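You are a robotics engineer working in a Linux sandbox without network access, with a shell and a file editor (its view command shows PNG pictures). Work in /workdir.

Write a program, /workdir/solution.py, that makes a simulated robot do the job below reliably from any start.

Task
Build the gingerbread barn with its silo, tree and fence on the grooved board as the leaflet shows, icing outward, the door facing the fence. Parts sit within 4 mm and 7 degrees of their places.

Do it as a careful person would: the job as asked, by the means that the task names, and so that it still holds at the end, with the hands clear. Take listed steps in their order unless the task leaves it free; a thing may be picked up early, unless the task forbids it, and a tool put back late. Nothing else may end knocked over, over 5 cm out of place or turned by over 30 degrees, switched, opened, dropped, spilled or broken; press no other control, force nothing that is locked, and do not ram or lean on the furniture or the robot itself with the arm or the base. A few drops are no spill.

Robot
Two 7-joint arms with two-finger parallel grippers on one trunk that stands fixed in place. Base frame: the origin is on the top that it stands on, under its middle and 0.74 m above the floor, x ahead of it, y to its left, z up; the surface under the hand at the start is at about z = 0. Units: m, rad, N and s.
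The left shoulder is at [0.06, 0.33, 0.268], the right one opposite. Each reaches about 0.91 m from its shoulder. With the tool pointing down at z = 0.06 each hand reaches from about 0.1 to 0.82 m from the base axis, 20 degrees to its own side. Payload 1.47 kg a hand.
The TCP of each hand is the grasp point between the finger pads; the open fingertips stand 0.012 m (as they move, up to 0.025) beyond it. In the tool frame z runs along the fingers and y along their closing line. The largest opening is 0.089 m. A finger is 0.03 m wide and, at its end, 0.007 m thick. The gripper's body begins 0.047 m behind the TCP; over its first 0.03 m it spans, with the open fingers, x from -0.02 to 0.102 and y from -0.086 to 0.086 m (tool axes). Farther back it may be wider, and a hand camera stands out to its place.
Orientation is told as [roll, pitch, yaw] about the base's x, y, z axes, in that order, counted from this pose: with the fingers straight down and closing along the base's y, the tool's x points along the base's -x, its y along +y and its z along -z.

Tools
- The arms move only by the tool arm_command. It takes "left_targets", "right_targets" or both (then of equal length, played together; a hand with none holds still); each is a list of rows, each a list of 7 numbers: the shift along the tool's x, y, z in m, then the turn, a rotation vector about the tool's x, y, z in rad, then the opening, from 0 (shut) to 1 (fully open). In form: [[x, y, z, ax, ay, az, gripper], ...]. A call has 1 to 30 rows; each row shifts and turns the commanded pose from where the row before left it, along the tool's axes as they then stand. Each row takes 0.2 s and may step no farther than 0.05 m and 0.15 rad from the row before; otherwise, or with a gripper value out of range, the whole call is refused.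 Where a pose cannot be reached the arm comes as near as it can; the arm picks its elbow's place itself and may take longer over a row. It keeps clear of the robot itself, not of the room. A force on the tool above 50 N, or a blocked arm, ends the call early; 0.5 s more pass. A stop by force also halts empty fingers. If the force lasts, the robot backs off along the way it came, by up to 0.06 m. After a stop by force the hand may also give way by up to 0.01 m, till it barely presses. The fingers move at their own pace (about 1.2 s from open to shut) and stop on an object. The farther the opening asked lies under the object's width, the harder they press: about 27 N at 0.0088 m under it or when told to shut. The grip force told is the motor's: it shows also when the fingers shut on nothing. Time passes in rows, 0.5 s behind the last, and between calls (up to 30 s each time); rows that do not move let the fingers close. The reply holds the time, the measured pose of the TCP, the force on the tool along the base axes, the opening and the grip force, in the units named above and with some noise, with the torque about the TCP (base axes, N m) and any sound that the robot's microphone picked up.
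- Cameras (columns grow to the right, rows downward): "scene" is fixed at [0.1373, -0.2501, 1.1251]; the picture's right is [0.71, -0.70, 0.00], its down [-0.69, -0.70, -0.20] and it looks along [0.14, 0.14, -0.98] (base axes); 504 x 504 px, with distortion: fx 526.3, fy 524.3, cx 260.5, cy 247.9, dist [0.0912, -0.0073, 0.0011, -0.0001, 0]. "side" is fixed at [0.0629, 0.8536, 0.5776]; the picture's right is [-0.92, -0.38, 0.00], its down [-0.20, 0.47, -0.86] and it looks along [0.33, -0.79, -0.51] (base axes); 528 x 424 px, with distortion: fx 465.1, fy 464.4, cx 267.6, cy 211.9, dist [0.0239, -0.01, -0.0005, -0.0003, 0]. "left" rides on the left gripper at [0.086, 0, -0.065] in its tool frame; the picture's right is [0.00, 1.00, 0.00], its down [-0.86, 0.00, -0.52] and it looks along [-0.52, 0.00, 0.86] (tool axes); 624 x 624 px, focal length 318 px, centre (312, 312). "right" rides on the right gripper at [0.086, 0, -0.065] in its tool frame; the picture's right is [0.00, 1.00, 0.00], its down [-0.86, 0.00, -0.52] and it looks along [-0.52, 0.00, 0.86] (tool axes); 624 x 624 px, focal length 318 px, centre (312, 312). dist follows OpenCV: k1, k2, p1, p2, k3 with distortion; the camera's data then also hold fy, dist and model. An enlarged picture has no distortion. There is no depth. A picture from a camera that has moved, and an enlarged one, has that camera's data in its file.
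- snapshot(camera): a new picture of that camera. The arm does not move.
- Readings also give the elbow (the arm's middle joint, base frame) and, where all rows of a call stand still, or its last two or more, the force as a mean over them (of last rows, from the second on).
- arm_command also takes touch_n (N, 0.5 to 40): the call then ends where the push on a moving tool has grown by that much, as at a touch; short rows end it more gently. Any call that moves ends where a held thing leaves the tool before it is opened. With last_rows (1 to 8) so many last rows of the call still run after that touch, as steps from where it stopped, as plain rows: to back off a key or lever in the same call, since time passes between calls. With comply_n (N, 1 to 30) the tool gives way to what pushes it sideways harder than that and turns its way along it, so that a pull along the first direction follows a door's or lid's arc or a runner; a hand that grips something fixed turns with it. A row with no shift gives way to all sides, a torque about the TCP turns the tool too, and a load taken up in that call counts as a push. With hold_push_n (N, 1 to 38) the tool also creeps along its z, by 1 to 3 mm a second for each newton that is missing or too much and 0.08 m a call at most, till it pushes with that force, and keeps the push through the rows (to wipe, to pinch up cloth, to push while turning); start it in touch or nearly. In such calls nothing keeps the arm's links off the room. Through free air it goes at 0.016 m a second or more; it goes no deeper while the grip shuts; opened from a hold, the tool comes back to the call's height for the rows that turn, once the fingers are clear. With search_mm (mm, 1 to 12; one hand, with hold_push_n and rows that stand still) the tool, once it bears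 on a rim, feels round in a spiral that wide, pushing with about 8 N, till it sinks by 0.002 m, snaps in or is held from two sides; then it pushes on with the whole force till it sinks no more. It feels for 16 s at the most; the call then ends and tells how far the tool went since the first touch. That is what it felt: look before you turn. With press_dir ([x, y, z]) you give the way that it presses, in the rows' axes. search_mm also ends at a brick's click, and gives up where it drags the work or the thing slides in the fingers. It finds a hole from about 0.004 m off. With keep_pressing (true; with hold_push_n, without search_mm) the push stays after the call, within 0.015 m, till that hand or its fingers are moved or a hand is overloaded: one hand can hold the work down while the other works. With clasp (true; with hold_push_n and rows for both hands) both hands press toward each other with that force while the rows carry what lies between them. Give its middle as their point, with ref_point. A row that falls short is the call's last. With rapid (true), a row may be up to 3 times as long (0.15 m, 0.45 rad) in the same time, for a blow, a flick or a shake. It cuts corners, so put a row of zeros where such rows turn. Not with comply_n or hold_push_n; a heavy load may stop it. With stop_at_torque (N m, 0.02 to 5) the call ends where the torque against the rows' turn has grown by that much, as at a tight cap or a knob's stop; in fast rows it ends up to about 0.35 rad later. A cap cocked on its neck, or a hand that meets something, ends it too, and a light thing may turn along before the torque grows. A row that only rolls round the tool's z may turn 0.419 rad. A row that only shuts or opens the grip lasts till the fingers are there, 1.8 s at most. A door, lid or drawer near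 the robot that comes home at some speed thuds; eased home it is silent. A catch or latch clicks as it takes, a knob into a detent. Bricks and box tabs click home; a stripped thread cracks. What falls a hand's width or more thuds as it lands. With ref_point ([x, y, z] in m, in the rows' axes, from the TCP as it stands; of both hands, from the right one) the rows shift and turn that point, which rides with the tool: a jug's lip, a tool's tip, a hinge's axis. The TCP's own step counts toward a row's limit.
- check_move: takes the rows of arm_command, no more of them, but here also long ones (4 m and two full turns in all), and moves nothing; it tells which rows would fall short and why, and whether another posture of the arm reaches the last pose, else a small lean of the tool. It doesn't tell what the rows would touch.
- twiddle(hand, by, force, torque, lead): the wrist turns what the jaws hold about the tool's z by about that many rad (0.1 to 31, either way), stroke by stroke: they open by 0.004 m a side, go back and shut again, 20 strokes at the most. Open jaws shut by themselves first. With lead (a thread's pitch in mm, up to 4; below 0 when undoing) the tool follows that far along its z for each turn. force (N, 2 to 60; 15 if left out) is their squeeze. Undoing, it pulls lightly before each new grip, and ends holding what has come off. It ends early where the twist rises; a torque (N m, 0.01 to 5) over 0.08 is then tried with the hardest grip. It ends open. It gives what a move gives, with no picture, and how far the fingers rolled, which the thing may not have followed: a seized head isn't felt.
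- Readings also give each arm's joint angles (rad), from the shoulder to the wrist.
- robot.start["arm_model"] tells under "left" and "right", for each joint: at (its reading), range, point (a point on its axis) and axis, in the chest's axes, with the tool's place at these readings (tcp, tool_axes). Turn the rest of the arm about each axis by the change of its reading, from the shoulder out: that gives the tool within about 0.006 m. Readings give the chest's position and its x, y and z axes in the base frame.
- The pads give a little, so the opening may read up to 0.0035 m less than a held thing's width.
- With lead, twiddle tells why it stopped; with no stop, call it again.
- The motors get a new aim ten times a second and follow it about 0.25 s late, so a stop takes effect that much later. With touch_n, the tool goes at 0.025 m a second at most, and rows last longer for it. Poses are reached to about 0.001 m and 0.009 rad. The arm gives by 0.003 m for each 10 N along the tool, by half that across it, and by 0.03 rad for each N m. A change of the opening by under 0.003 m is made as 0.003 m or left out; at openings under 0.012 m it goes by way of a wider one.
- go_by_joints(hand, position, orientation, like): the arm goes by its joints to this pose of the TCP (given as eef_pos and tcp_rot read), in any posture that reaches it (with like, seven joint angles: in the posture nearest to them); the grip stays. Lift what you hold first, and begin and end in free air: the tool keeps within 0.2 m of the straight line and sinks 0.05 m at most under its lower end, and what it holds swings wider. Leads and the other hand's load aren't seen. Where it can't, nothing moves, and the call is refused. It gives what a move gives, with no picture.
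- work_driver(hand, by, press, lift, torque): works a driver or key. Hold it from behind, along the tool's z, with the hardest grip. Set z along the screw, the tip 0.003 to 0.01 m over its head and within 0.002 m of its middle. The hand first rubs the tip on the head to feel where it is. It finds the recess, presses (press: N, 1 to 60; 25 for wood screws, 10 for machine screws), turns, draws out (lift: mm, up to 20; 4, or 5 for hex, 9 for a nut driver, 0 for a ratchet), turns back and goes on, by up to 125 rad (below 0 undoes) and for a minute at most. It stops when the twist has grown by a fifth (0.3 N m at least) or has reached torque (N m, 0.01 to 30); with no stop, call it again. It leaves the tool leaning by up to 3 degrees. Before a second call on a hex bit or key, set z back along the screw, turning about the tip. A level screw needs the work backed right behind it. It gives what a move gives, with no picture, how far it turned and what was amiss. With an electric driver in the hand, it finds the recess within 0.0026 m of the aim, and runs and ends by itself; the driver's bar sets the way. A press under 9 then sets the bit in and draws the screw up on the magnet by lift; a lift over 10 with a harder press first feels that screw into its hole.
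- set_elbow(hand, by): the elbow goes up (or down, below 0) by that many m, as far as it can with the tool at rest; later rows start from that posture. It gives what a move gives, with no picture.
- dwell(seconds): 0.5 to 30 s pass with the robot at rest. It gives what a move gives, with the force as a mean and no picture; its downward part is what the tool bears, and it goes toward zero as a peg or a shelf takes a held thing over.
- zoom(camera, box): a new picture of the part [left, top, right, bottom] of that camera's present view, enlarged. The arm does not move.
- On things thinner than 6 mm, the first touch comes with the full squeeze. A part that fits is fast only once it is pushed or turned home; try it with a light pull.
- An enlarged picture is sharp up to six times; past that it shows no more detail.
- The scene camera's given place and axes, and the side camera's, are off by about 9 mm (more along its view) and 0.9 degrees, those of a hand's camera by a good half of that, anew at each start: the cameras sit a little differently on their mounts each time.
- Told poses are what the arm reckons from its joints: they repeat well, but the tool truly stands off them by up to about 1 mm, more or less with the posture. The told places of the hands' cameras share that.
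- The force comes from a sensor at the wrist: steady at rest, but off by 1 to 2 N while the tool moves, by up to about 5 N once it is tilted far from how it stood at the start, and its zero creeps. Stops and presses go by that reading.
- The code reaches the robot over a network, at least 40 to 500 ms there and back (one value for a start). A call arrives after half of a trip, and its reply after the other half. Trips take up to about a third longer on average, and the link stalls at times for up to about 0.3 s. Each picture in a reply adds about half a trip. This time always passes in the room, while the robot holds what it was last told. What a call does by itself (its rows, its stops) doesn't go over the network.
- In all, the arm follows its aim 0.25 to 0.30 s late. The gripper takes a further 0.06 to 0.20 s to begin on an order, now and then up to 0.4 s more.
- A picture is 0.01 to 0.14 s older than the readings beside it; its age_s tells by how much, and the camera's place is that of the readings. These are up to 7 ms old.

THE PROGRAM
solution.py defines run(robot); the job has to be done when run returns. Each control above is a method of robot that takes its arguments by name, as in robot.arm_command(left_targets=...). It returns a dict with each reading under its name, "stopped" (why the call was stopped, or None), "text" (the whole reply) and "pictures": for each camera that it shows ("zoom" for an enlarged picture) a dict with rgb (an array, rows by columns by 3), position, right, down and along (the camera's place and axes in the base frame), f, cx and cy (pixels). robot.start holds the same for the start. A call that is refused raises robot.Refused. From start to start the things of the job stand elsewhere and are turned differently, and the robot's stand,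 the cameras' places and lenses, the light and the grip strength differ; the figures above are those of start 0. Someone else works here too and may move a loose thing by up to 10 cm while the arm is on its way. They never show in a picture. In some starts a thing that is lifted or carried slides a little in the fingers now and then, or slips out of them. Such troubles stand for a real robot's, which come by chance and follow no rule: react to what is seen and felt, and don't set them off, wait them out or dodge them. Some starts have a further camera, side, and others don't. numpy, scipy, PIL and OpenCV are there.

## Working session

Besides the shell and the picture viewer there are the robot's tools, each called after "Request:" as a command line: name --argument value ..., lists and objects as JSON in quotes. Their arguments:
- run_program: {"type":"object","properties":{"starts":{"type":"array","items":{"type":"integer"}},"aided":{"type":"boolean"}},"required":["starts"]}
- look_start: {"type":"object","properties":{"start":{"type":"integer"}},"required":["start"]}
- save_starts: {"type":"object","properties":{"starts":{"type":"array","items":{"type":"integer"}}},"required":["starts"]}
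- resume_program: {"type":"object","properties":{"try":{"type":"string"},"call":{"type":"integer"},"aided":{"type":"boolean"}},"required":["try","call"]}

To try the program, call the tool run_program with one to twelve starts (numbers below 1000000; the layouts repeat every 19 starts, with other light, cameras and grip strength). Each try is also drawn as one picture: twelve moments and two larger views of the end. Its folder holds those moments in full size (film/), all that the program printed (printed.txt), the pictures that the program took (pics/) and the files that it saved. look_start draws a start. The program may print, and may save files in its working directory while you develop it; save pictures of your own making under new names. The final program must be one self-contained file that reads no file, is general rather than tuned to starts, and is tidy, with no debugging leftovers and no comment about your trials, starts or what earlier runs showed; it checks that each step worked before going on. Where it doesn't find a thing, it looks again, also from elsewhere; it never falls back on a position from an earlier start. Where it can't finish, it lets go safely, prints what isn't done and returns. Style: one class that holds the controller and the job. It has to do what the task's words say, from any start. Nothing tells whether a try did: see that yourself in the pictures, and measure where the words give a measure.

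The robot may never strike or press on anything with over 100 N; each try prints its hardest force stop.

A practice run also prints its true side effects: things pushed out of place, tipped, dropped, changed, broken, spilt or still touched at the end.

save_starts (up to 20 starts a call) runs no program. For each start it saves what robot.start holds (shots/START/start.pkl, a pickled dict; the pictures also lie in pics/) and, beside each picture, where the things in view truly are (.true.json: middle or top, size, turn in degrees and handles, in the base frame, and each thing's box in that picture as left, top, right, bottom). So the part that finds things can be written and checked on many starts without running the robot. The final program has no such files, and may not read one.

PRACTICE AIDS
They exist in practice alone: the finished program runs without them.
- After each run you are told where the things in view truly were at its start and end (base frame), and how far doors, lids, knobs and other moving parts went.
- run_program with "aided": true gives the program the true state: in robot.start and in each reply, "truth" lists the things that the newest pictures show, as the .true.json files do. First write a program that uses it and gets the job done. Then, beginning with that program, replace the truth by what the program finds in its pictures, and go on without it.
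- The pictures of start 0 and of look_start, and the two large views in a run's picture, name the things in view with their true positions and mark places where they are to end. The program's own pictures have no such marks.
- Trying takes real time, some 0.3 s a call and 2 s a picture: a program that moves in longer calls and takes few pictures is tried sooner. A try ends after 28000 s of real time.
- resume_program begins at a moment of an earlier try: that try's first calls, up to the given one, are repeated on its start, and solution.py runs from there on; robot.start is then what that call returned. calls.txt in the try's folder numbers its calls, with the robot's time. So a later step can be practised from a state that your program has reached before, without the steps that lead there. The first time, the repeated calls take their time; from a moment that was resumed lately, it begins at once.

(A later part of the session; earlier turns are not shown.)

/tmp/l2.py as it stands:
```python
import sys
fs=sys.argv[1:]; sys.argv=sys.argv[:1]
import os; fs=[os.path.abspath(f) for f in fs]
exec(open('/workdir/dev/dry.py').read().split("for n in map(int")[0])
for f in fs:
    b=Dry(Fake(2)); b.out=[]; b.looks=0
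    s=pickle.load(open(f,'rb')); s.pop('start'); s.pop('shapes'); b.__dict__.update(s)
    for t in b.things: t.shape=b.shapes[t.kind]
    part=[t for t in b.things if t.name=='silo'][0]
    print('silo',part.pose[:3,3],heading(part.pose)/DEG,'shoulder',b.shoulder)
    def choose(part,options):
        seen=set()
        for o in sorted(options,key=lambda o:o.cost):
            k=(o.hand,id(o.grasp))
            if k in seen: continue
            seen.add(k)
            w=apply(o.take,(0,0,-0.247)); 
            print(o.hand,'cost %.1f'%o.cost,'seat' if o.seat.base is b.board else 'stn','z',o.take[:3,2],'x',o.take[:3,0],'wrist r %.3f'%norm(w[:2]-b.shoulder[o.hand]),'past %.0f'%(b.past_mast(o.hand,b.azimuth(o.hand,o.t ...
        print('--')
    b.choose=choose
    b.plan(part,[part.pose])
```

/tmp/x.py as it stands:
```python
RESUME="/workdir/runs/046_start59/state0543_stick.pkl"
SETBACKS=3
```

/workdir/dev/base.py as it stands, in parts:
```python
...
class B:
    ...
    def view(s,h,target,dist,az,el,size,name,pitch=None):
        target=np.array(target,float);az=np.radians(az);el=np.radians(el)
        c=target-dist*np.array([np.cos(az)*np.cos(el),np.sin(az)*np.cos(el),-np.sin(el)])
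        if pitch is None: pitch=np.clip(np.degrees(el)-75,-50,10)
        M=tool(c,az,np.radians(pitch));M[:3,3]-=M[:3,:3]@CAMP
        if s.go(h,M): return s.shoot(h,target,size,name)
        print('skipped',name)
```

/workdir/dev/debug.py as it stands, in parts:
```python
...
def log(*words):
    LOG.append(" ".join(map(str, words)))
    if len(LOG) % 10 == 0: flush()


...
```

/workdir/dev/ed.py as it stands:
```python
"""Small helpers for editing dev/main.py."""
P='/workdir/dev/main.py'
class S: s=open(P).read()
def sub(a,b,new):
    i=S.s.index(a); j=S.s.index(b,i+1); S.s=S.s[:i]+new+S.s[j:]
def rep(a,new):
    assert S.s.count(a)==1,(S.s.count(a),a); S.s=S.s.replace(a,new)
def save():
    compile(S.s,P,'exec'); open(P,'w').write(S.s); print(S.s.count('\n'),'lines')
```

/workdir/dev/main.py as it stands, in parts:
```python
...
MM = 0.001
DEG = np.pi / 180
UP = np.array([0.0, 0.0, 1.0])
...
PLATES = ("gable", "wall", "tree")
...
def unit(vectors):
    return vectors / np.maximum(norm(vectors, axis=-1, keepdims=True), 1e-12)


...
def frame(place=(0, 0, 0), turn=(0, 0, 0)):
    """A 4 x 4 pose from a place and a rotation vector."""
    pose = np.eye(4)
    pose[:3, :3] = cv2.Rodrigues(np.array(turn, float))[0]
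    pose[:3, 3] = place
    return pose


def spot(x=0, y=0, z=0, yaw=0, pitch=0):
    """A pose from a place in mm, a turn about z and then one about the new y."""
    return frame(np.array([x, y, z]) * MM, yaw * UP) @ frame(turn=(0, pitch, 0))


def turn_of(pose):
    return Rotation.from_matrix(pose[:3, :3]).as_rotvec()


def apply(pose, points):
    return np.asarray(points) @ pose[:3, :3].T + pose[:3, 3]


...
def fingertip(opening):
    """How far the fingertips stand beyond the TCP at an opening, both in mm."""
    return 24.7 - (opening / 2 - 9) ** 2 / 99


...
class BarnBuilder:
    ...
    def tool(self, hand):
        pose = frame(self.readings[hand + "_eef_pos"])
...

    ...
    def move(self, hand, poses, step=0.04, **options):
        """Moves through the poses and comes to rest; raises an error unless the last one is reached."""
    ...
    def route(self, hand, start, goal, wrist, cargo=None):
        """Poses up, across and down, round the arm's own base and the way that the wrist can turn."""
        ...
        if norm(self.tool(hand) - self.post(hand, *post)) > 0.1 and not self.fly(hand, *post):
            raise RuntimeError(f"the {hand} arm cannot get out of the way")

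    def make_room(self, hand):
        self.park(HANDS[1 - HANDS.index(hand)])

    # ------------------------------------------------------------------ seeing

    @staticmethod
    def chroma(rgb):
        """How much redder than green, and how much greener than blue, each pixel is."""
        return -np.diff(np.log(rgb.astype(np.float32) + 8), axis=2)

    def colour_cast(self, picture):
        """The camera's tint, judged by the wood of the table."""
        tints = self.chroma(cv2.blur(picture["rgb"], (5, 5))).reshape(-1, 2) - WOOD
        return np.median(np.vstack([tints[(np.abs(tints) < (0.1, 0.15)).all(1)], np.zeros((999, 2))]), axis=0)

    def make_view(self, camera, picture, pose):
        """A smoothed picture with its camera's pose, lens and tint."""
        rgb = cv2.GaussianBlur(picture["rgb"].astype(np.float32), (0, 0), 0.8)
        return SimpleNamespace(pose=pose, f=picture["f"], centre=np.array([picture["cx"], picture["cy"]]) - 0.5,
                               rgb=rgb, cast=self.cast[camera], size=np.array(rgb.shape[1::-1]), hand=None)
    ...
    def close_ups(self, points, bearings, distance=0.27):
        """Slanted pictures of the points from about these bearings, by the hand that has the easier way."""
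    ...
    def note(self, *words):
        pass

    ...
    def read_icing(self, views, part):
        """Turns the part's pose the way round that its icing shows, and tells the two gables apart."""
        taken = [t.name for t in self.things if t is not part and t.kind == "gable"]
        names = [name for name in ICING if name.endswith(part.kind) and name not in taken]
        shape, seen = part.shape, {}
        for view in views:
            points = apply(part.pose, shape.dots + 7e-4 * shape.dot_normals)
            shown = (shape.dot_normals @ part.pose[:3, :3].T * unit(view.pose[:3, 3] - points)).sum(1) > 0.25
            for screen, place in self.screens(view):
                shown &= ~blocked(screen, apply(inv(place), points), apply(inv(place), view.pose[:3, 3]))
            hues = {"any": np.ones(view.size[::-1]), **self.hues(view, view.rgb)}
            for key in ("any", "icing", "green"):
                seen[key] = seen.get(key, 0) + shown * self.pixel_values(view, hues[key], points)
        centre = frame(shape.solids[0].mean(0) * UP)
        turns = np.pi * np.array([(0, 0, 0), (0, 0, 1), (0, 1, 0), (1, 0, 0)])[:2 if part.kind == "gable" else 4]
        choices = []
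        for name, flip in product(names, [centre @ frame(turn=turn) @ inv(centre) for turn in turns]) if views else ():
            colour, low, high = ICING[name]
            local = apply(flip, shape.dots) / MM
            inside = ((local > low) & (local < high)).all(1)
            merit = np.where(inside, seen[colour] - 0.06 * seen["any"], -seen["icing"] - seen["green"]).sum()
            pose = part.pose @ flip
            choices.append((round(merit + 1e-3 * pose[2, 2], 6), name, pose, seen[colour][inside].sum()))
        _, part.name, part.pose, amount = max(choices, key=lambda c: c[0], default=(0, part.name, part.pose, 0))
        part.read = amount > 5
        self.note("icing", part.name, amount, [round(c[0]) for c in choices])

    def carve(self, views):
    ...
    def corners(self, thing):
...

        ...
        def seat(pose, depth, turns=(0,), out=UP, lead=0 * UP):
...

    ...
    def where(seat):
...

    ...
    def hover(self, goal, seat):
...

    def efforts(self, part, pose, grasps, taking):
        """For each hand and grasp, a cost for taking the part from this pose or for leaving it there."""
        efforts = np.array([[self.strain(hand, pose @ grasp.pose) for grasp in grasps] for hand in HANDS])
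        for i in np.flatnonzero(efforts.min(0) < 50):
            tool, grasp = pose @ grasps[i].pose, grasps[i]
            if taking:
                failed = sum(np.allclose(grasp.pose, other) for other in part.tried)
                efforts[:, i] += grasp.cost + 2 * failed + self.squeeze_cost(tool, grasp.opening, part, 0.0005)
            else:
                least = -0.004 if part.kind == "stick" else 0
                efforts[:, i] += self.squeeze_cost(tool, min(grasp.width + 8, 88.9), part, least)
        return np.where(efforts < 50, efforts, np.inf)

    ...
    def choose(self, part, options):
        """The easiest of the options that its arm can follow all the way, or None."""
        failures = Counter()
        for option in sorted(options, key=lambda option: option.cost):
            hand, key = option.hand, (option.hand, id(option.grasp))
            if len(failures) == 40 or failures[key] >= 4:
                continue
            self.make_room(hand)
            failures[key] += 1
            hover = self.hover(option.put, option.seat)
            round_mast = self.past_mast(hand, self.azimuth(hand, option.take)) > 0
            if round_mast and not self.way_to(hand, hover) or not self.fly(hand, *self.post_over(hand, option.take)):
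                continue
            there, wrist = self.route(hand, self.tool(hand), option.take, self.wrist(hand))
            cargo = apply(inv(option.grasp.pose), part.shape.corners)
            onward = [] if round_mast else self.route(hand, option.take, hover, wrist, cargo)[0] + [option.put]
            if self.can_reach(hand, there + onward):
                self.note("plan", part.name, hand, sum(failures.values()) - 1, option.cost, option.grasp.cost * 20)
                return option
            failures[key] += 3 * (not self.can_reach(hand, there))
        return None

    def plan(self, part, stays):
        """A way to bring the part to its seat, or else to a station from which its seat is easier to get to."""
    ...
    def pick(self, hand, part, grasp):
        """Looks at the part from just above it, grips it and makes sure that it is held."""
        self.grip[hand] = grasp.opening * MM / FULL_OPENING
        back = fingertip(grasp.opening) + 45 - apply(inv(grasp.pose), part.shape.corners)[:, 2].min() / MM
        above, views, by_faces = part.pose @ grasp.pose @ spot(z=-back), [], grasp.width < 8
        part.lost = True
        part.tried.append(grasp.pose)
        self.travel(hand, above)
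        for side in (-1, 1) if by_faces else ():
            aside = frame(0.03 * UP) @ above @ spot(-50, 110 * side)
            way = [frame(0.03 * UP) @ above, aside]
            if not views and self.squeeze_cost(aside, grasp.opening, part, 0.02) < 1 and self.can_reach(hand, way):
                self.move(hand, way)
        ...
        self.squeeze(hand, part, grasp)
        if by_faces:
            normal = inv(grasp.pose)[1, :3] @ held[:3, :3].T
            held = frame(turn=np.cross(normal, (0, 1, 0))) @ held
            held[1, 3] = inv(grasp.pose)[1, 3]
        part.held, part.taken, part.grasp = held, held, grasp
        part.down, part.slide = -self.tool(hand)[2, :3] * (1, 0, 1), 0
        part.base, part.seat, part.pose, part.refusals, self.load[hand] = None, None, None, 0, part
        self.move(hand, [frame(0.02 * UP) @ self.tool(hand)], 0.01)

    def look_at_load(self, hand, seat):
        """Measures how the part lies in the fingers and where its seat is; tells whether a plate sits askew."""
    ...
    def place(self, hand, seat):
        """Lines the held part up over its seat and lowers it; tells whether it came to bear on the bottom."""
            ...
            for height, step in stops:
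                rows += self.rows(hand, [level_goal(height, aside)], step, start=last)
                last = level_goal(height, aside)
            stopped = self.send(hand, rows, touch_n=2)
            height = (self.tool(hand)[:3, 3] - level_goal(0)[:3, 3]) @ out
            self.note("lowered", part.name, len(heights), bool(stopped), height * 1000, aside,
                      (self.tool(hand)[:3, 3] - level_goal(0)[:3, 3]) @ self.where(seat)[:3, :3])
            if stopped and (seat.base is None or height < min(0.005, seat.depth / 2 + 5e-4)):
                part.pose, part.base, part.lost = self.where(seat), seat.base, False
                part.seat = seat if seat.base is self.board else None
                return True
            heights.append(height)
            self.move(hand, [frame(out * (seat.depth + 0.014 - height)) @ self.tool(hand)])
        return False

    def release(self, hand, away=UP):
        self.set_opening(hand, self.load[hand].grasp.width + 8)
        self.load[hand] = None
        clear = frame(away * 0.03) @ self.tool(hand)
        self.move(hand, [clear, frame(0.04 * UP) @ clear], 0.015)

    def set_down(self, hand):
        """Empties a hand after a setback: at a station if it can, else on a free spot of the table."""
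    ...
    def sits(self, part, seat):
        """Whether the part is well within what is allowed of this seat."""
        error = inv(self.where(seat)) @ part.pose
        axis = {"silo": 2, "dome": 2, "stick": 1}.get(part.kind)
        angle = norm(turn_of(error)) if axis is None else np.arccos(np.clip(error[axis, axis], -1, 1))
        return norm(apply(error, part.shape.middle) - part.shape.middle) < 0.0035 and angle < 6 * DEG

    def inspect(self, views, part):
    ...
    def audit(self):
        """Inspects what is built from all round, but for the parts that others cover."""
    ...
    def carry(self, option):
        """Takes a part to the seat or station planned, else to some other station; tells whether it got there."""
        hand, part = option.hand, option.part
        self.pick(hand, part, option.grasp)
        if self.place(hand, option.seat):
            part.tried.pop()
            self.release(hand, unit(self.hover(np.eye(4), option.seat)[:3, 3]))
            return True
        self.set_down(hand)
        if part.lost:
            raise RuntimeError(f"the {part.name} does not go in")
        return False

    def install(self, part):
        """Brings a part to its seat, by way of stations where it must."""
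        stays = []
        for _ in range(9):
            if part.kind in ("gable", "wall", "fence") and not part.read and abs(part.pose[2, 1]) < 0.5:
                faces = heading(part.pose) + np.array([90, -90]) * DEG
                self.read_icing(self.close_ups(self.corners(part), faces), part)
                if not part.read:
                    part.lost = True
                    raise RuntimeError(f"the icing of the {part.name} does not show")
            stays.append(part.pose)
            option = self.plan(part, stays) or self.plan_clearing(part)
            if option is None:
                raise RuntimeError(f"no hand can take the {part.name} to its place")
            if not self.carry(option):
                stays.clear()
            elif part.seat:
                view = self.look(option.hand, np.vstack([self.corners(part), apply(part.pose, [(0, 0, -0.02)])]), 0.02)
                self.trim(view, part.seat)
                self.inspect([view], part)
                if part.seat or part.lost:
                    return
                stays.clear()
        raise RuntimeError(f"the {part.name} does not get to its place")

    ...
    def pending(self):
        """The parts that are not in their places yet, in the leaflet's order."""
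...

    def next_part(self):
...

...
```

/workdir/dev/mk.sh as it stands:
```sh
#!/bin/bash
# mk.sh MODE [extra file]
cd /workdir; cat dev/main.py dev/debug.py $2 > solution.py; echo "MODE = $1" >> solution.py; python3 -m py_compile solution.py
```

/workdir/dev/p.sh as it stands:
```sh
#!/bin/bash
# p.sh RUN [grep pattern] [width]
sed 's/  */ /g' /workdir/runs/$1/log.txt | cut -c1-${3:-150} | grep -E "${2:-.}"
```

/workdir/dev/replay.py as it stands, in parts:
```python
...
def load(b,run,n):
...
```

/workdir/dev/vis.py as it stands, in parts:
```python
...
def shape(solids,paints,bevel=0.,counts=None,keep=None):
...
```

```bash
cd /workdir && awk '/^\[529 /{f=1} /^\[536 /{exit} f' runs/051_start97/log.txt | sed 's/  */ /g' | cut -c1-260 | head; grep -E "^ *53[2-6]\b" runs/051_start97/calls.txt | cut -c1-200; awk '/^\[602 .*lies/{f=1} /^\[690 /{exit} f' runs/051_start97/log.txt | sed 's/  */ /g' | cut -c1-170 | grep -E "check|plan" | uniq -f2; python3 /tmp/l2.py $(ls runs/051_start97/state*silo.pkl | head -1)
```

```text
[529 t=909.9] plan silo right 0 8.063 45
[533 t=916.1] refine silo 0.844 [0.68 0.65 0.32] [-0.98 0.13 -6.46]
 [535 arm_command] right hand out of reach, approached as far as the arm can: row 3 (row 3: the arm would meet the robot's body; short by 0.005 m and 0.0 rad)
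[535 t=918.8] TROUBLE the fingers do not get round the silo
[576 t=987.6] still there board 0.6829
[576 t=987.6] still there rack 0.9467
[576 t=987.6] still there rack 0.7148
[576 t=987.6] still there rest 0.8182
 [583 check_move] left hand would fall short: row 6, 7, 8, 9, 10 (row 6: the arm would meet the other arm; short by 0.013 m and 0.262 rad; another posture of the arm reaches the last pose)
[589 t=1014.9] refine board 0.8404 [-0.59 -0.67 0.28] [-1.32 -0.88 -3.17]
532 916.1 s arm_command
533 916.4 s zoom
534 917.6 s arm_command
535 918.8 s arm_command
536 921.4 s arm_command
 [610 check_move] left hand would fall short: row 10, 11, 20, 21 (row 10: joint 1 at its end (1 is at the shoulder); short by 0.147 m and 0.0 rad; another posture of the 
 [611 check_move] left hand would fall short: row 10 (row 10: joint 1 at its end (1 is at the shoulder); short by 0.147 m and 0.0 rad; no clear posture reaches the last p
 [623 check_move] right hand would fall short: row 10 (row 10: the arm would meet the robot's body; short by 0.049 m and 0.0 rad; no clear posture reaches the last pose f
 [641 check_move] left hand would fall short: row 10, 11 (row 10: the arm would meet the robot's body; short by 0.152 m and 0.0 rad; another posture of the arm reaches th
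 [642 check_move] left hand would fall short: row 10 (row 10: the arm would meet the robot's body; short by 0.152 m and 0.0 rad; no clear posture reaches the last pose fr
 [644 check_move] left hand would fall short: row 9, 10, 11 (row 9: the arm would meet the robot's body; short by 0.004 m and 0.0 rad; another posture of the arm reaches 
 [645 check_move] left hand would fall short: row 9, 10 (row 9: the arm would meet the robot's body; short by 0.004 m and 0.0 rad; no clear posture reaches the last pose 
 [657 check_move] right hand would fall short: row 10 (row 10: the arm would meet the robot's body; short by 0.049 m and 0.0 rad; no clear posture reaches the last pose f
 [675 check_move] left hand would fall short: row 10, 11 (row 10: joint 1 at its end (1 is at the shoulder); short by 0.15 m and 0.0 rad; another posture of the arm reach
 [676 check_move] left hand would fall short: row 10 (row 10: joint 1 at its end (1 is at the shoulder); short by 0.15 m and 0.0 rad; no clear posture reaches the last po
[687 t=1207.2] plan silo right 16 14.66 30
silo [-0.04 -0.27  0.  ] 33.337307715143055 shoulder {'left': array([0.06, 0.33]), 'right': array([ 0.06, -0.33])}
right cost 8.1 seat z [ 0.59  0.39 -0.71] x [-0.59 -0.39 -0.71] wrist r 0.262 past -282 w [-0.2  -0.38  0.24]
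right cost 8.1 seat z [ 0.59  0.39 -0.71] x [0.59 0.39 0.71] wrist r 0.262 past -282 w [-0.2  -0.38  0.24]
--
right cost 12.3 stn z [ 0.59  0.39 -0.71] x [-0.59 -0.39 -0.71] wrist r 0.262 past -282 w [-0.2  -0.38  0.24]
right cost 12.3 stn z [ 0.59  0.39 -0.71] x [0.59 0.39 0.71] wrist r 0.262 past -282 w [-0.2  -0.38  0.24]
right cost 14.0 seat z [ 0.45 -0.22 -0.87] x [-0.77  0.39 -0.5 ] wrist r 0.247 past 39 w [-0.16 -0.21  0.29]
right cost 15.8 seat z [ 0.63 -0.32 -0.71] x [-0.63  0.32 -0.71] wrist r 0.303 past 39 w [-0.21 -0.19  0.24]
right cost 17.4 seat z [ 0.63 -0.32 -0.71] x [ 0.63 -0.32  0.71] wrist r 0.303 past 39 w [-0.21 -0.19  0.24]
--
```

```bash
cd /workdir && cat runs/04[0-9]*/log.txt runs/051*/log.txt | sed 's/  */ /g; s/\[ /[/g' | grep -E "inspect (door|window) gable" | tr -d '[]' | awk '$6>0.5{print int(sqrt($10^2+$11^2+$12^2))}' | sort -n | tail -12 | tr '\n' ' '; python3 - <<'E'
import sys; sys.path.insert(0,'dev')
from ed import *
rep('''        """Turns the part's pose the way round that its icing shows, and tells the two gables apart."""
''','''        """Turns the part's pose the way round that its icing shows, and tells the two gables apart.

        Tells whether that is settled, by the icing itself or at least by the plain back.
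        """
''')
rep("unit(view.pose[:3, 3] - points)).sum(1) > 0.25","unit(view.pose[:3, 3] - points)).sum(1) > 0.12")
rep('''        _, part.name, part.pose, amount = max(choices, key=lambda c: c[0], default=(0, part.name, part.pose, 0))
        part.read = amount > 5
        self.note("icing", part.name, amount, [round(c[0]) for c in choices])
''','''        _, name, part.pose, amount = max(choices, key=lambda c: c[0], default=(0, part.name, part.pose, 0))
        part.read = amount > 5
        part.name = name if part.read or len(names) == 1 else part.name
        self.note("icing", part.name, amount, [round(c[0]) for c in choices])
        return part.read or len(names) == 1 and any(choice[0] < -15 for choice in choices)
''')
rep('''                self.read_icing(self.close_ups(self.corners(part), faces), part)
                if not part.read:
                    part.lost = True
                    raise RuntimeError(f"the icing of the {part.name} does not show")
''','''                if not self.read_icing(self.close_ups(self.corners(part), faces), part):
                    part.lost = True
                    raise RuntimeError(f"the icing of the {part.name} does not show")
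                if part is not self.next_part():
                    return
''')
rep('''0, part
        self.move(hand, [frame(0.02 * UP) @ self.tool(hand)], 0.01)
''','''0, part
''')
rep('''                part.pose, part.base, part.lost = self.where(seat), seat.base, False
                part.seat = seat if seat.base is self.board else None
                return True
''','''                self.settle(part, seat)
                return True
''')
rep('''    def release(self, hand, away=UP):
''','''    def straighten(self, hand, seat):
        """Stands a gripped plate upright if it only leans in this seat; tells whether that was so."""
        part = self.load[hand]
        pose = self.tool(hand) @ part.held
        error = inv(self.where(seat)) @ pose
        if part.kind not in PLATES or norm(error[:3, 3]) > 0.003 or norm(turn_of(error)) > 0.2:
            return False
        self.move(hand, [pose @ frame(turn=turn_of(error) * (-1, 0, 0)) @ inv(part.held)], 0.001, touch_n=8)
        self.note("straightened", part.name, turn_of(error))
        self.settle(part, seat)
        return True

    def settle(self, part, seat):
        part.pose, part.base, part.lost = self.where(seat), seat.base, False
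        part.seat = seat if seat.base is self.board else None

    def release(self, hand, away=UP):
''')
rep('''        if self.place(hand, option.seat):
            part.tried.pop()
            self.release(hand, unit(self.hover(np.eye(4), option.seat)[:3, 3]))
            return True
        self.set_down(hand)
        if part.lost:
            raise RuntimeError(f"the {part.name} does not go in")
        return False
''','''        if not self.straighten(hand, option.seat):
            self.move(hand, [frame(0.02 * UP) @ self.tool(hand)], 0.01)
            if not self.place(hand, option.seat):
                self.set_down(hand)
                if part.lost:
                    raise RuntimeError(f"the {part.name} does not go in")
                return False
        part.tried.pop()
        self.release(hand, unit(self.hover(np.eye(4), option.seat)[:3, 3]))
        return True
''')
rep('''        return norm(apply(error, part.shape.middle) - part.shape.middle) < 0.0035 and angle < 6 * DEG
''','''        limit = 3 * DEG if part.kind == "gable" else 6 * DEG
        return norm(apply(error, part.shape.middle) - part.shape.middle) < 0.0035 and angle < limit
''')
save()
E
ls runs/051_start116/state* runs/051_start66/state* | tr '\n' ' '; echo 'RESUME = "/workdir/runs/051_start116/state0681_wall.pkl"' > /tmp/x.py; dev/mk.sh Resumed /tmp/x.py
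```

```text
11 11 11 11 12 13 14 24 29 32 33 76 1611 lines
runs/051_start116/state0110_window_gable.pkl runs/051_start116/state0574_door_gable.pkl runs/051_start116/state0607_wall.pkl runs/051_start116/state0681_wall.pkl runs/051_start116/state0727_roof.pkl runs/051_start116/state0756_roof.pkl runs/051_start116/state0797_stick.pkl runs/051_start116/state0827_silo.pkl runs/051_start116/state0907_dome.pkl runs/051_start116/state0940_fence.pkl runs/051_start116/state0979_tree.pkl runs/051_start66/state0116_window_gable.pkl runs/051_start66/state0163_door_gable.pkl runs/051_start66/state0198_wall.pkl runs/051_start66/state0230_wall.pkl runs/051_start66/state0244_survey.pkl runs/051_start66/state0308_wall.pkl runs/051_start66/state0315_survey.pkl runs/051_start66/state0379_wall.pkl runs/051_start66/state0386_survey.pkl runs/051_start66/state0450_wall.pkl runs/051_start66/state0457_survey.pkl runs/051_start66/state0537_wall.pkl runs/051_start66/state0550_survey.pkl runs/051_start66/state0614_wall.pkl runs/051_start66/state0621_survey.pkl runs/051_start66/state0685_wall.pkl runs/051_start66/state0692_survey.pkl runs/051_start66/state0756_wall.pkl runs/051_start66/state0763_survey.pkl runs/051_start66/state0827_wall.pkl runs/051_start66/state0834_survey.pkl runs/051_start66/state0898_wall.pkl 
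```

Request:
resume_program --try "051_start116" --call 681

```text
start 116: the program ran to its end; ended at 1831 s after 429 calls; force stops 0; side effects: none; picture: runs/052_start116/film.png
truly, at the start (base frame, m): grooved cake board middle [0.228, -0.262, 0.01], turned 92.0 degrees; door gable middle [0.35, -0.072, 0.055], turned -87.0 degrees; window gable middle [0.275, -0.496, 0.055], turned -79.0 degrees; gingerbread wall middle [0.298, -0.075, 0.034], turned -87.0 degrees; gingerbread roof middle [0.428, 0.073, 0.012], turned -89.0 degrees; gingerbread wall middle [0.224, -0.506, 0.034], turned -79.0 degrees; gingerbread roof middle [-0.007, -0.501, 0.012], turned -162.0 degrees; peppermint stick middle [0.241, 0.062, 0.02], turned -177.0 degrees; gingerbread silo middle [-0.036, -0.274, 0.043], turned -50.0 degrees; candy dome middle [0.231, -0.684, 0.015], turned 15.0 degrees; gingerbread tree middle [0.172, -0.516, 0.044], turned -79.0 degrees; gingerbread fence middle [0.246, -0.077, 0.025], turned -87.0 degrees; gingerbread leaflet middle [0.508, -0.23, 0.133], turned -91.0 degrees; biscuit rest middle [0.298, -0.075, 0.009], turned -87.0 degrees; candy rest middle [0.241, 0.062, 0.01], turned -87.0 degrees; enamel dough pan middle [0.485, 0.25, 0.038], turned -90.0 degrees
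truly, at the end (base frame, m): grooved cake board middle [0.228, -0.262, 0.01], turned 92.0 degrees; door gable middle [0.253, -0.299, 0.057], turned 92.0 degrees; window gable middle [0.159, -0.303, 0.057], turned -88.0 degrees; gingerbread wall middle [0.204, -0.259, 0.036], turned -178.0 degrees; gingerbread roof middle [0.205, -0.266, 0.092], turned -88.0 degrees; gingerbread wall middle [0.208, -0.343, 0.036], turned 2.0 degrees; gingerbread roof middle [0.208, -0.337, 0.092], turned -88.0 degrees; peppermint stick middle [0.207, -0.301, 0.113], turned 92.0 degrees; gingerbread silo middle [0.18, -0.19, 0.051], turned -165.0 degrees; candy dome middle [0.179, -0.19, 0.102], turned 62.0 degrees; gingerbread tree middle [0.265, -0.185, 0.046], turned 92.0 degrees; gingerbread fence middle [0.302, -0.296, 0.027], turned -88.0 degrees
Setback: the fingers do not get round the silo.
The barn is built.
seated 11 hops 10 slides []
```

```bash
cd /workdir && dev/p.sh 052_start116 "plan |straight|inspect .*gable|TROUBLE|gripped door|refine door|out of reach|stopped in" 170 | head -30; echo 'RESUME = "/workdir/runs/051_start66/state0230_wall.pkl"' > /tmp/x.py; dev/mk.sh Resumed /tmp/x.py
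```

```text
[4 t=1064.8] plan wall right 0 6.029 20
[46 t=1140.8] inspect door gable 0.7721 [-0.28 0.39 0.53] [-5.3 -6.55 7.16]
[46 t=1140.8] inspect window gable 0.6171 [0.31 1.92 0.6 ] [25.77 0.8 20.11]
[54 t=1159.8] plan roof right 0 2.1 0
[81 t=1202.8] plan roof right 0 4.657 28
[125 t=1282.8] plan stick right 0 7.369 30
[165 t=1350.8] plan silo right 4 7.99 45
 [171 arm_command] right hand out of reach, approached as far as the arm can: row 3 (row 3: the arm would meet the robot's body; short by 0.005 m and 0.0 rad)
[171 t=1359.6] TROUBLE the fingers do not get round the silo
[293 t=1589.6] plan silo right 8 14.2 30
[326 t=1651.0] plan dome left 0 3.411 0
[356 t=1701.4] plan fence right 0 4.584 0
[386 t=1749.7] plan tree right 0 4.157 20
```

Request:
resume_program --try "051_start66" --call 230

```text
start 66: the program ran to its end; ended at 1202 s after 383 calls; force stops 0; side effects: none; picture: runs/053_start66/film.png
truly, at the start (base frame, m): grooved cake board middle [0.283, 0.128, 0.01], turned 10.0 degrees; door gable middle [0.271, 0.371, 0.055], turned -66.0 degrees; window gable middle [0.275, -0.067, 0.055], turned -86.0 degrees; gingerbread wall middle [0.223, 0.349, 0.034], turned -66.0 degrees; gingerbread roof middle [0.276, 0.597, 0.012], turned -73.0 degrees; gingerbread wall middle [0.223, -0.07, 0.034], turned -86.0 degrees; gingerbread roof middle [0.271, -0.294, 0.012], turned 117.0 degrees; peppermint stick middle [0.381, 0.439, 0.02], turned 157.0 degrees; gingerbread silo middle [0.5, -0.088, 0.043], turned 123.0 degrees; candy dome middle [0.506, -0.182, 0.015], turned 79.0 degrees; gingerbread tree middle [0.171, -0.074, 0.044], turned -86.0 degrees; gingerbread fence middle [0.176, 0.328, 0.025], turned -66.0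 degrees; gingerbread leaflet middle [0.567, 0.247, 0.133], turned -94.0 degrees; mixing bowl middle [0.585, -0.35, 0.058], turned -90.0 degrees; biscuit rest middle [0.223, -0.07, 0.009], turned -86.0 degrees; candy rest middle [0.381, 0.439, 0.01], turned -113.0 degrees
truly, at the end (base frame, m): grooved cake board middle [0.283, 0.128, 0.01], turned 10.0 degrees; door gable middle [0.25, 0.098, 0.057], turned 9.0 degrees; window gable middle [0.234, 0.191, 0.057], turned -170.0 degrees; gingerbread wall middle [0.283, 0.152, 0.036], turned 99.0 degrees; gingerbread roof middle [0.277, 0.15, 0.092], turned -170.0 degrees; gingerbread wall middle [0.2, 0.138, 0.036], turned -81.0 degrees; gingerbread roof middle [0.207, 0.139, 0.092], turned 10.0 degrees; peppermint stick middle [0.242, 0.145, 0.113], turned 10.0 degrees; gingerbread silo middle [0.348, 0.185, 0.051], turned 145.0 degrees; candy dome middle [0.349, 0.185, 0.102], turned 104.0 degrees; gingerbread tree middle [0.365, 0.101, 0.046], turned 9.0 degrees; gingerbread fence middle [0.257, 0.051, 0.027], turned -171.0 degrees
The barn is built.
seated 11 hops 11 slides []
```

```bash
cd /workdir && python3 - <<'E'
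import sys; sys.path.insert(0,'dev')
from ed import *
rep('''            there, wrist = self.route(hand, self.tool(hand), option.take, self.wrist(hand))
''','''            back = self.standoff(part, option.grasp)
            there, wrist = self.route(hand, self.tool(hand), option.take @ spot(z=-back), self.wrist(hand))
            there += [option.take @ spot(z=z) for z in np.linspace(-back, 0, 5)[1:]]
''')
rep('''        back = fingertip(grasp.opening) + 45 - apply(inv(grasp.pose), part.shape.corners)[:, 2].min() / MM
''','''        back = self.standoff(part, grasp)
''')
rep('''    def efforts(self, part, pose, grasps, taking):
''','''    @staticmethod
    def standoff(part, grasp):
        """How far back along the tool, in mm, the hand waits and looks before it goes in to grip."""
        return fingertip(grasp.opening) + 45 - apply(inv(grasp.pose), part.shape.corners)[:, 2].min() / MM

    def efforts(self, part, pose, grasps, taking):
''')
save()
E
ls runs/051_start69/state*roof* runs/051_start97/state*roof*
cat > dev/x_lean.py <<'E'
class Lean(Resumed):
    """Practice only: tilts both gables outward behind the model's back."""
    def survey(self):
        if not self.skip: return super().survey()
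        self.skip = False
        for part in [t for t in self.things if t.kind == "gable"]:
            seat, pose = part.seat, part.pose
            option = self.plan(part, [part.pose])
            self.pick(option.hand, part, option.grasp)
            now = self.tool(option.hand) @ part.held
            self.move(option.hand, [now @ frame(turn=(0.105, 0, 0)) @ inv(part.held)], 0.001)
            self.release(option.hand)
            part.seat, part.pose, part.base, part.lost, part.tried = seat, pose, self.board, False, []
        self.audit()
        for part in self.pending():
            print("pending", part.name) if part.kind == "gable" else None
E
(echo "RESUME = \"$(ls /workdir/runs/051_start69/state*roof* | head -1)\""; cat dev/x_lean.py) > /tmp/x.py; dev/mk.sh Lean /tmp/x.py
```

```text
1618 lines
runs/051_start69/state0267_roof.pkl
runs/051_start69/state0293_roof.pkl
runs/051_start97/state0339_roof.pkl
runs/051_start97/state0420_roof.pkl
runs/051_start97/state0449_roof.pkl
```

Request:
resume_program --try "051_start69" --call 267

```text
start 69: the program ran to its end; ended at 1045 s after 333 calls; force stops 0; side effects: none; picture: runs/054_start69/film.png
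truly, at the start (base frame, m): grooved cake board middle [0.401, 0.165, 0.01], turned -96.0 degrees; door gable middle [0.421, 0.372, 0.055], turned -93.0 degrees; window gable middle [0.347, -0.071, 0.055], turned -81.0 degrees; gingerbread wall middle [0.369, 0.375, 0.034], turned -93.0 degrees; gingerbread roof middle [0.207, 0.144, 0.012], turned 41.0 degrees; gingerbread wall middle [0.295, -0.08, 0.034], turned -81.0 degrees; gingerbread roof middle [0.266, -0.259, 0.012], turned -172.0 degrees; peppermint stick middle [0.313, 0.518, 0.02], turned -156.0 degrees; gingerbread silo middle [0.422, -0.268, 0.043], turned 120.0 degrees; candy dome middle [0.432, -0.029, 0.015], turned -114.0 degrees; gingerbread tree middle [0.244, -0.089, 0.044], turned -81.0 degrees; gingerbread fence middle [0.317, 0.378, 0.025], turned -93.0 degrees; biscuit rest middle [0.295, -0.08, 0.009], turned -81.0 degrees; mixing bowl middle [0.585, -0.35, 0.058], turned -90.0 degrees; gingerbread leaflet middle [0.628, 0.203, 0.133], turned -92.0 degrees; biscuit rest middle [0.369, 0.375, 0.009], turned -93.0 degrees
truly, at the end (base frame, m): grooved cake board middle [0.401, 0.165, 0.01], turned -96.0 degrees; door gable middle [0.382, 0.205, 0.057], turned -96.0 degrees; window gable middle [0.476, 0.195, 0.057], turned 85.0 degrees; gingerbread wall middle [0.426, 0.159, 0.036], turned -5.0 degrees; gingerbread roof middle [0.433, 0.235, 0.092], turned 84.0 degrees; gingerbread wall middle [0.433, 0.242, 0.036], turned 175.0 degrees; gingerbread roof middle [0.425, 0.165, 0.092], turned -96.0 degrees; peppermint stick middle [0.429, 0.2, 0.113], turned -96.0 degrees; gingerbread silo middle [0.439, 0.087, 0.051], turned 162.0 degrees; candy dome middle [0.44, 0.087, 0.102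], turned -92.0 degrees; gingerbread tree middle [0.354, 0.093, 0.046], turned -95.0 degrees; gingerbread fence middle [0.333, 0.21, 0.027], turned 84.0 degrees
pending window gable
pending door gable
The barn is built.
seated 11 hops 8 slides []
```

```bash
cd /workdir && dev/p.sh $(ls runs | tail -1) "plan |straight|inspect .*gable|TROUBLE|gripped .*gable|refine .*gable|out of reach|stopped in" 170 | head -40
```

```text
[4 t=470.8] plan door gable left 0 0.001196 0
[11 t=480.5] refine door gable 0.9416 [-0.2 0.46 -0.1 ] [ 0.97 1.23 -0.83]
[15 t=487.9] gripped door gable 5.6 26.4
[19 t=492.8] gripped door gable 5.6 5.2
[27 t=508.4] plan window gable left 0 23 70
[34 t=517.0] refine window gable 0.8606 [ 0.66 -0.53 -0.26] [-0.04 -2.82 -0.31]
[38 t=524.6] gripped window gable 6.4 25.2
[42 t=529.3] gripped window gable 6.4 6.1
[55 t=554.1] inspect door gable 0.9584 [0.62 1.34 1.01] [222.47 -0.25 1.33]
[55 t=554.1] inspect window gable 0.8972 [-0.59 0.55 0.84] [88.35 -0.32 0.72]
[59 t=563.4] plan window gable left 0 27.81 55
[66 t=572.9] refine window gable 0.8667 [ 0.41 -0.58 -0.24] [ 0.12 7.1 -4.32]
[70 t=579.9] gripped window gable 6.4 25.2
[74 t=584.5] gripped window gable 6.4 6.1
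[75 t=587.3] straightened window gable [94.46 0.16 -5.9 ]
[79 t=591.9] inspect window gable 0.9383 [ 0.35 -1.71 0.12] [-15.12 0.81 -13.46]
[83 t=597.7] plan door gable left 0 0.1502 0
[90 t=606.4] refine door gable 0.7089 [ 0.02 0.69 -0.15] [-0.89 1.72 8.86]
[94 t=613.8] gripped door gable 5.9 3.7
[107 t=637.7] inspect door gable 0.9032 [-0.62 -0.21 -0.09] [-0.57 0.25 3.67]
[116 t=654.2] inspect door gable 0.9254 [-0.18 -0.39 0.76] [-0.53 1.38 9.22]
[116 t=654.2] inspect window gable 0.5937 [0.01 2.36 1.23] [22.48 -2.88 19.63]
[123 t=668.3] plan roof right 0 2.221 15
[150 t=719.1] plan roof left 0 2.289 15
[184 t=780.8] plan stick left 0 3.953 0
[210 t=830.0] plan silo right 0 0.2769 0
[238 t=882.8] plan dome left 0 2.302 0
[263 t=920.8] plan fence left 0 3.933 0
[290 t=970.1] plan tree right 0 1.976 0
```

```bash
cd /workdir && python3 - <<'E'
import sys; sys.path.insert(0,'dev')
from ed import *
rep("norm(turn_of(error)) > 0.2:","norm(turn_of(error)) > 0.3:")
save()
E
dev/mk.sh Debug
cat > dev/sum.sh <<'E'
#!/bin/bash
# sum.sh RUNPREFIX: what stands out in each log
cd /workdir; for r in runs/$1*; do echo "== $r"; sed 's/  */ /g; s/\[ /[/g' $r/log.txt | awk '
/TROUBLE|straightened|Traceback|Error/ {print substr($0,1,150)}
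/ plan /{c=$(NF-1); if (c>14) print substr($0,1,80)}
/ lowered /{n=($5=="gable")?$6:$5; if (n>=6) last[$4]=n}
/ icing /{a=($5=="gable")?$6:$5; if (a<40 && $4!="silo" && $4!="roof" && $4!="dome" && $4!="stick" && $4!="tree") print substr($0,1,80)}
/ calibrated /{if ($6<0.65||$5<4) print substr($0,1,60)}
/ inspect /{s=($5=="gable")?$6:$5; if (s<0.45) print substr($0,1,60)}
END{for(k in last) print "hops",k,last[k]}'; done
E
chmod +x dev/sum.sh
```

```text
1618 lines
```

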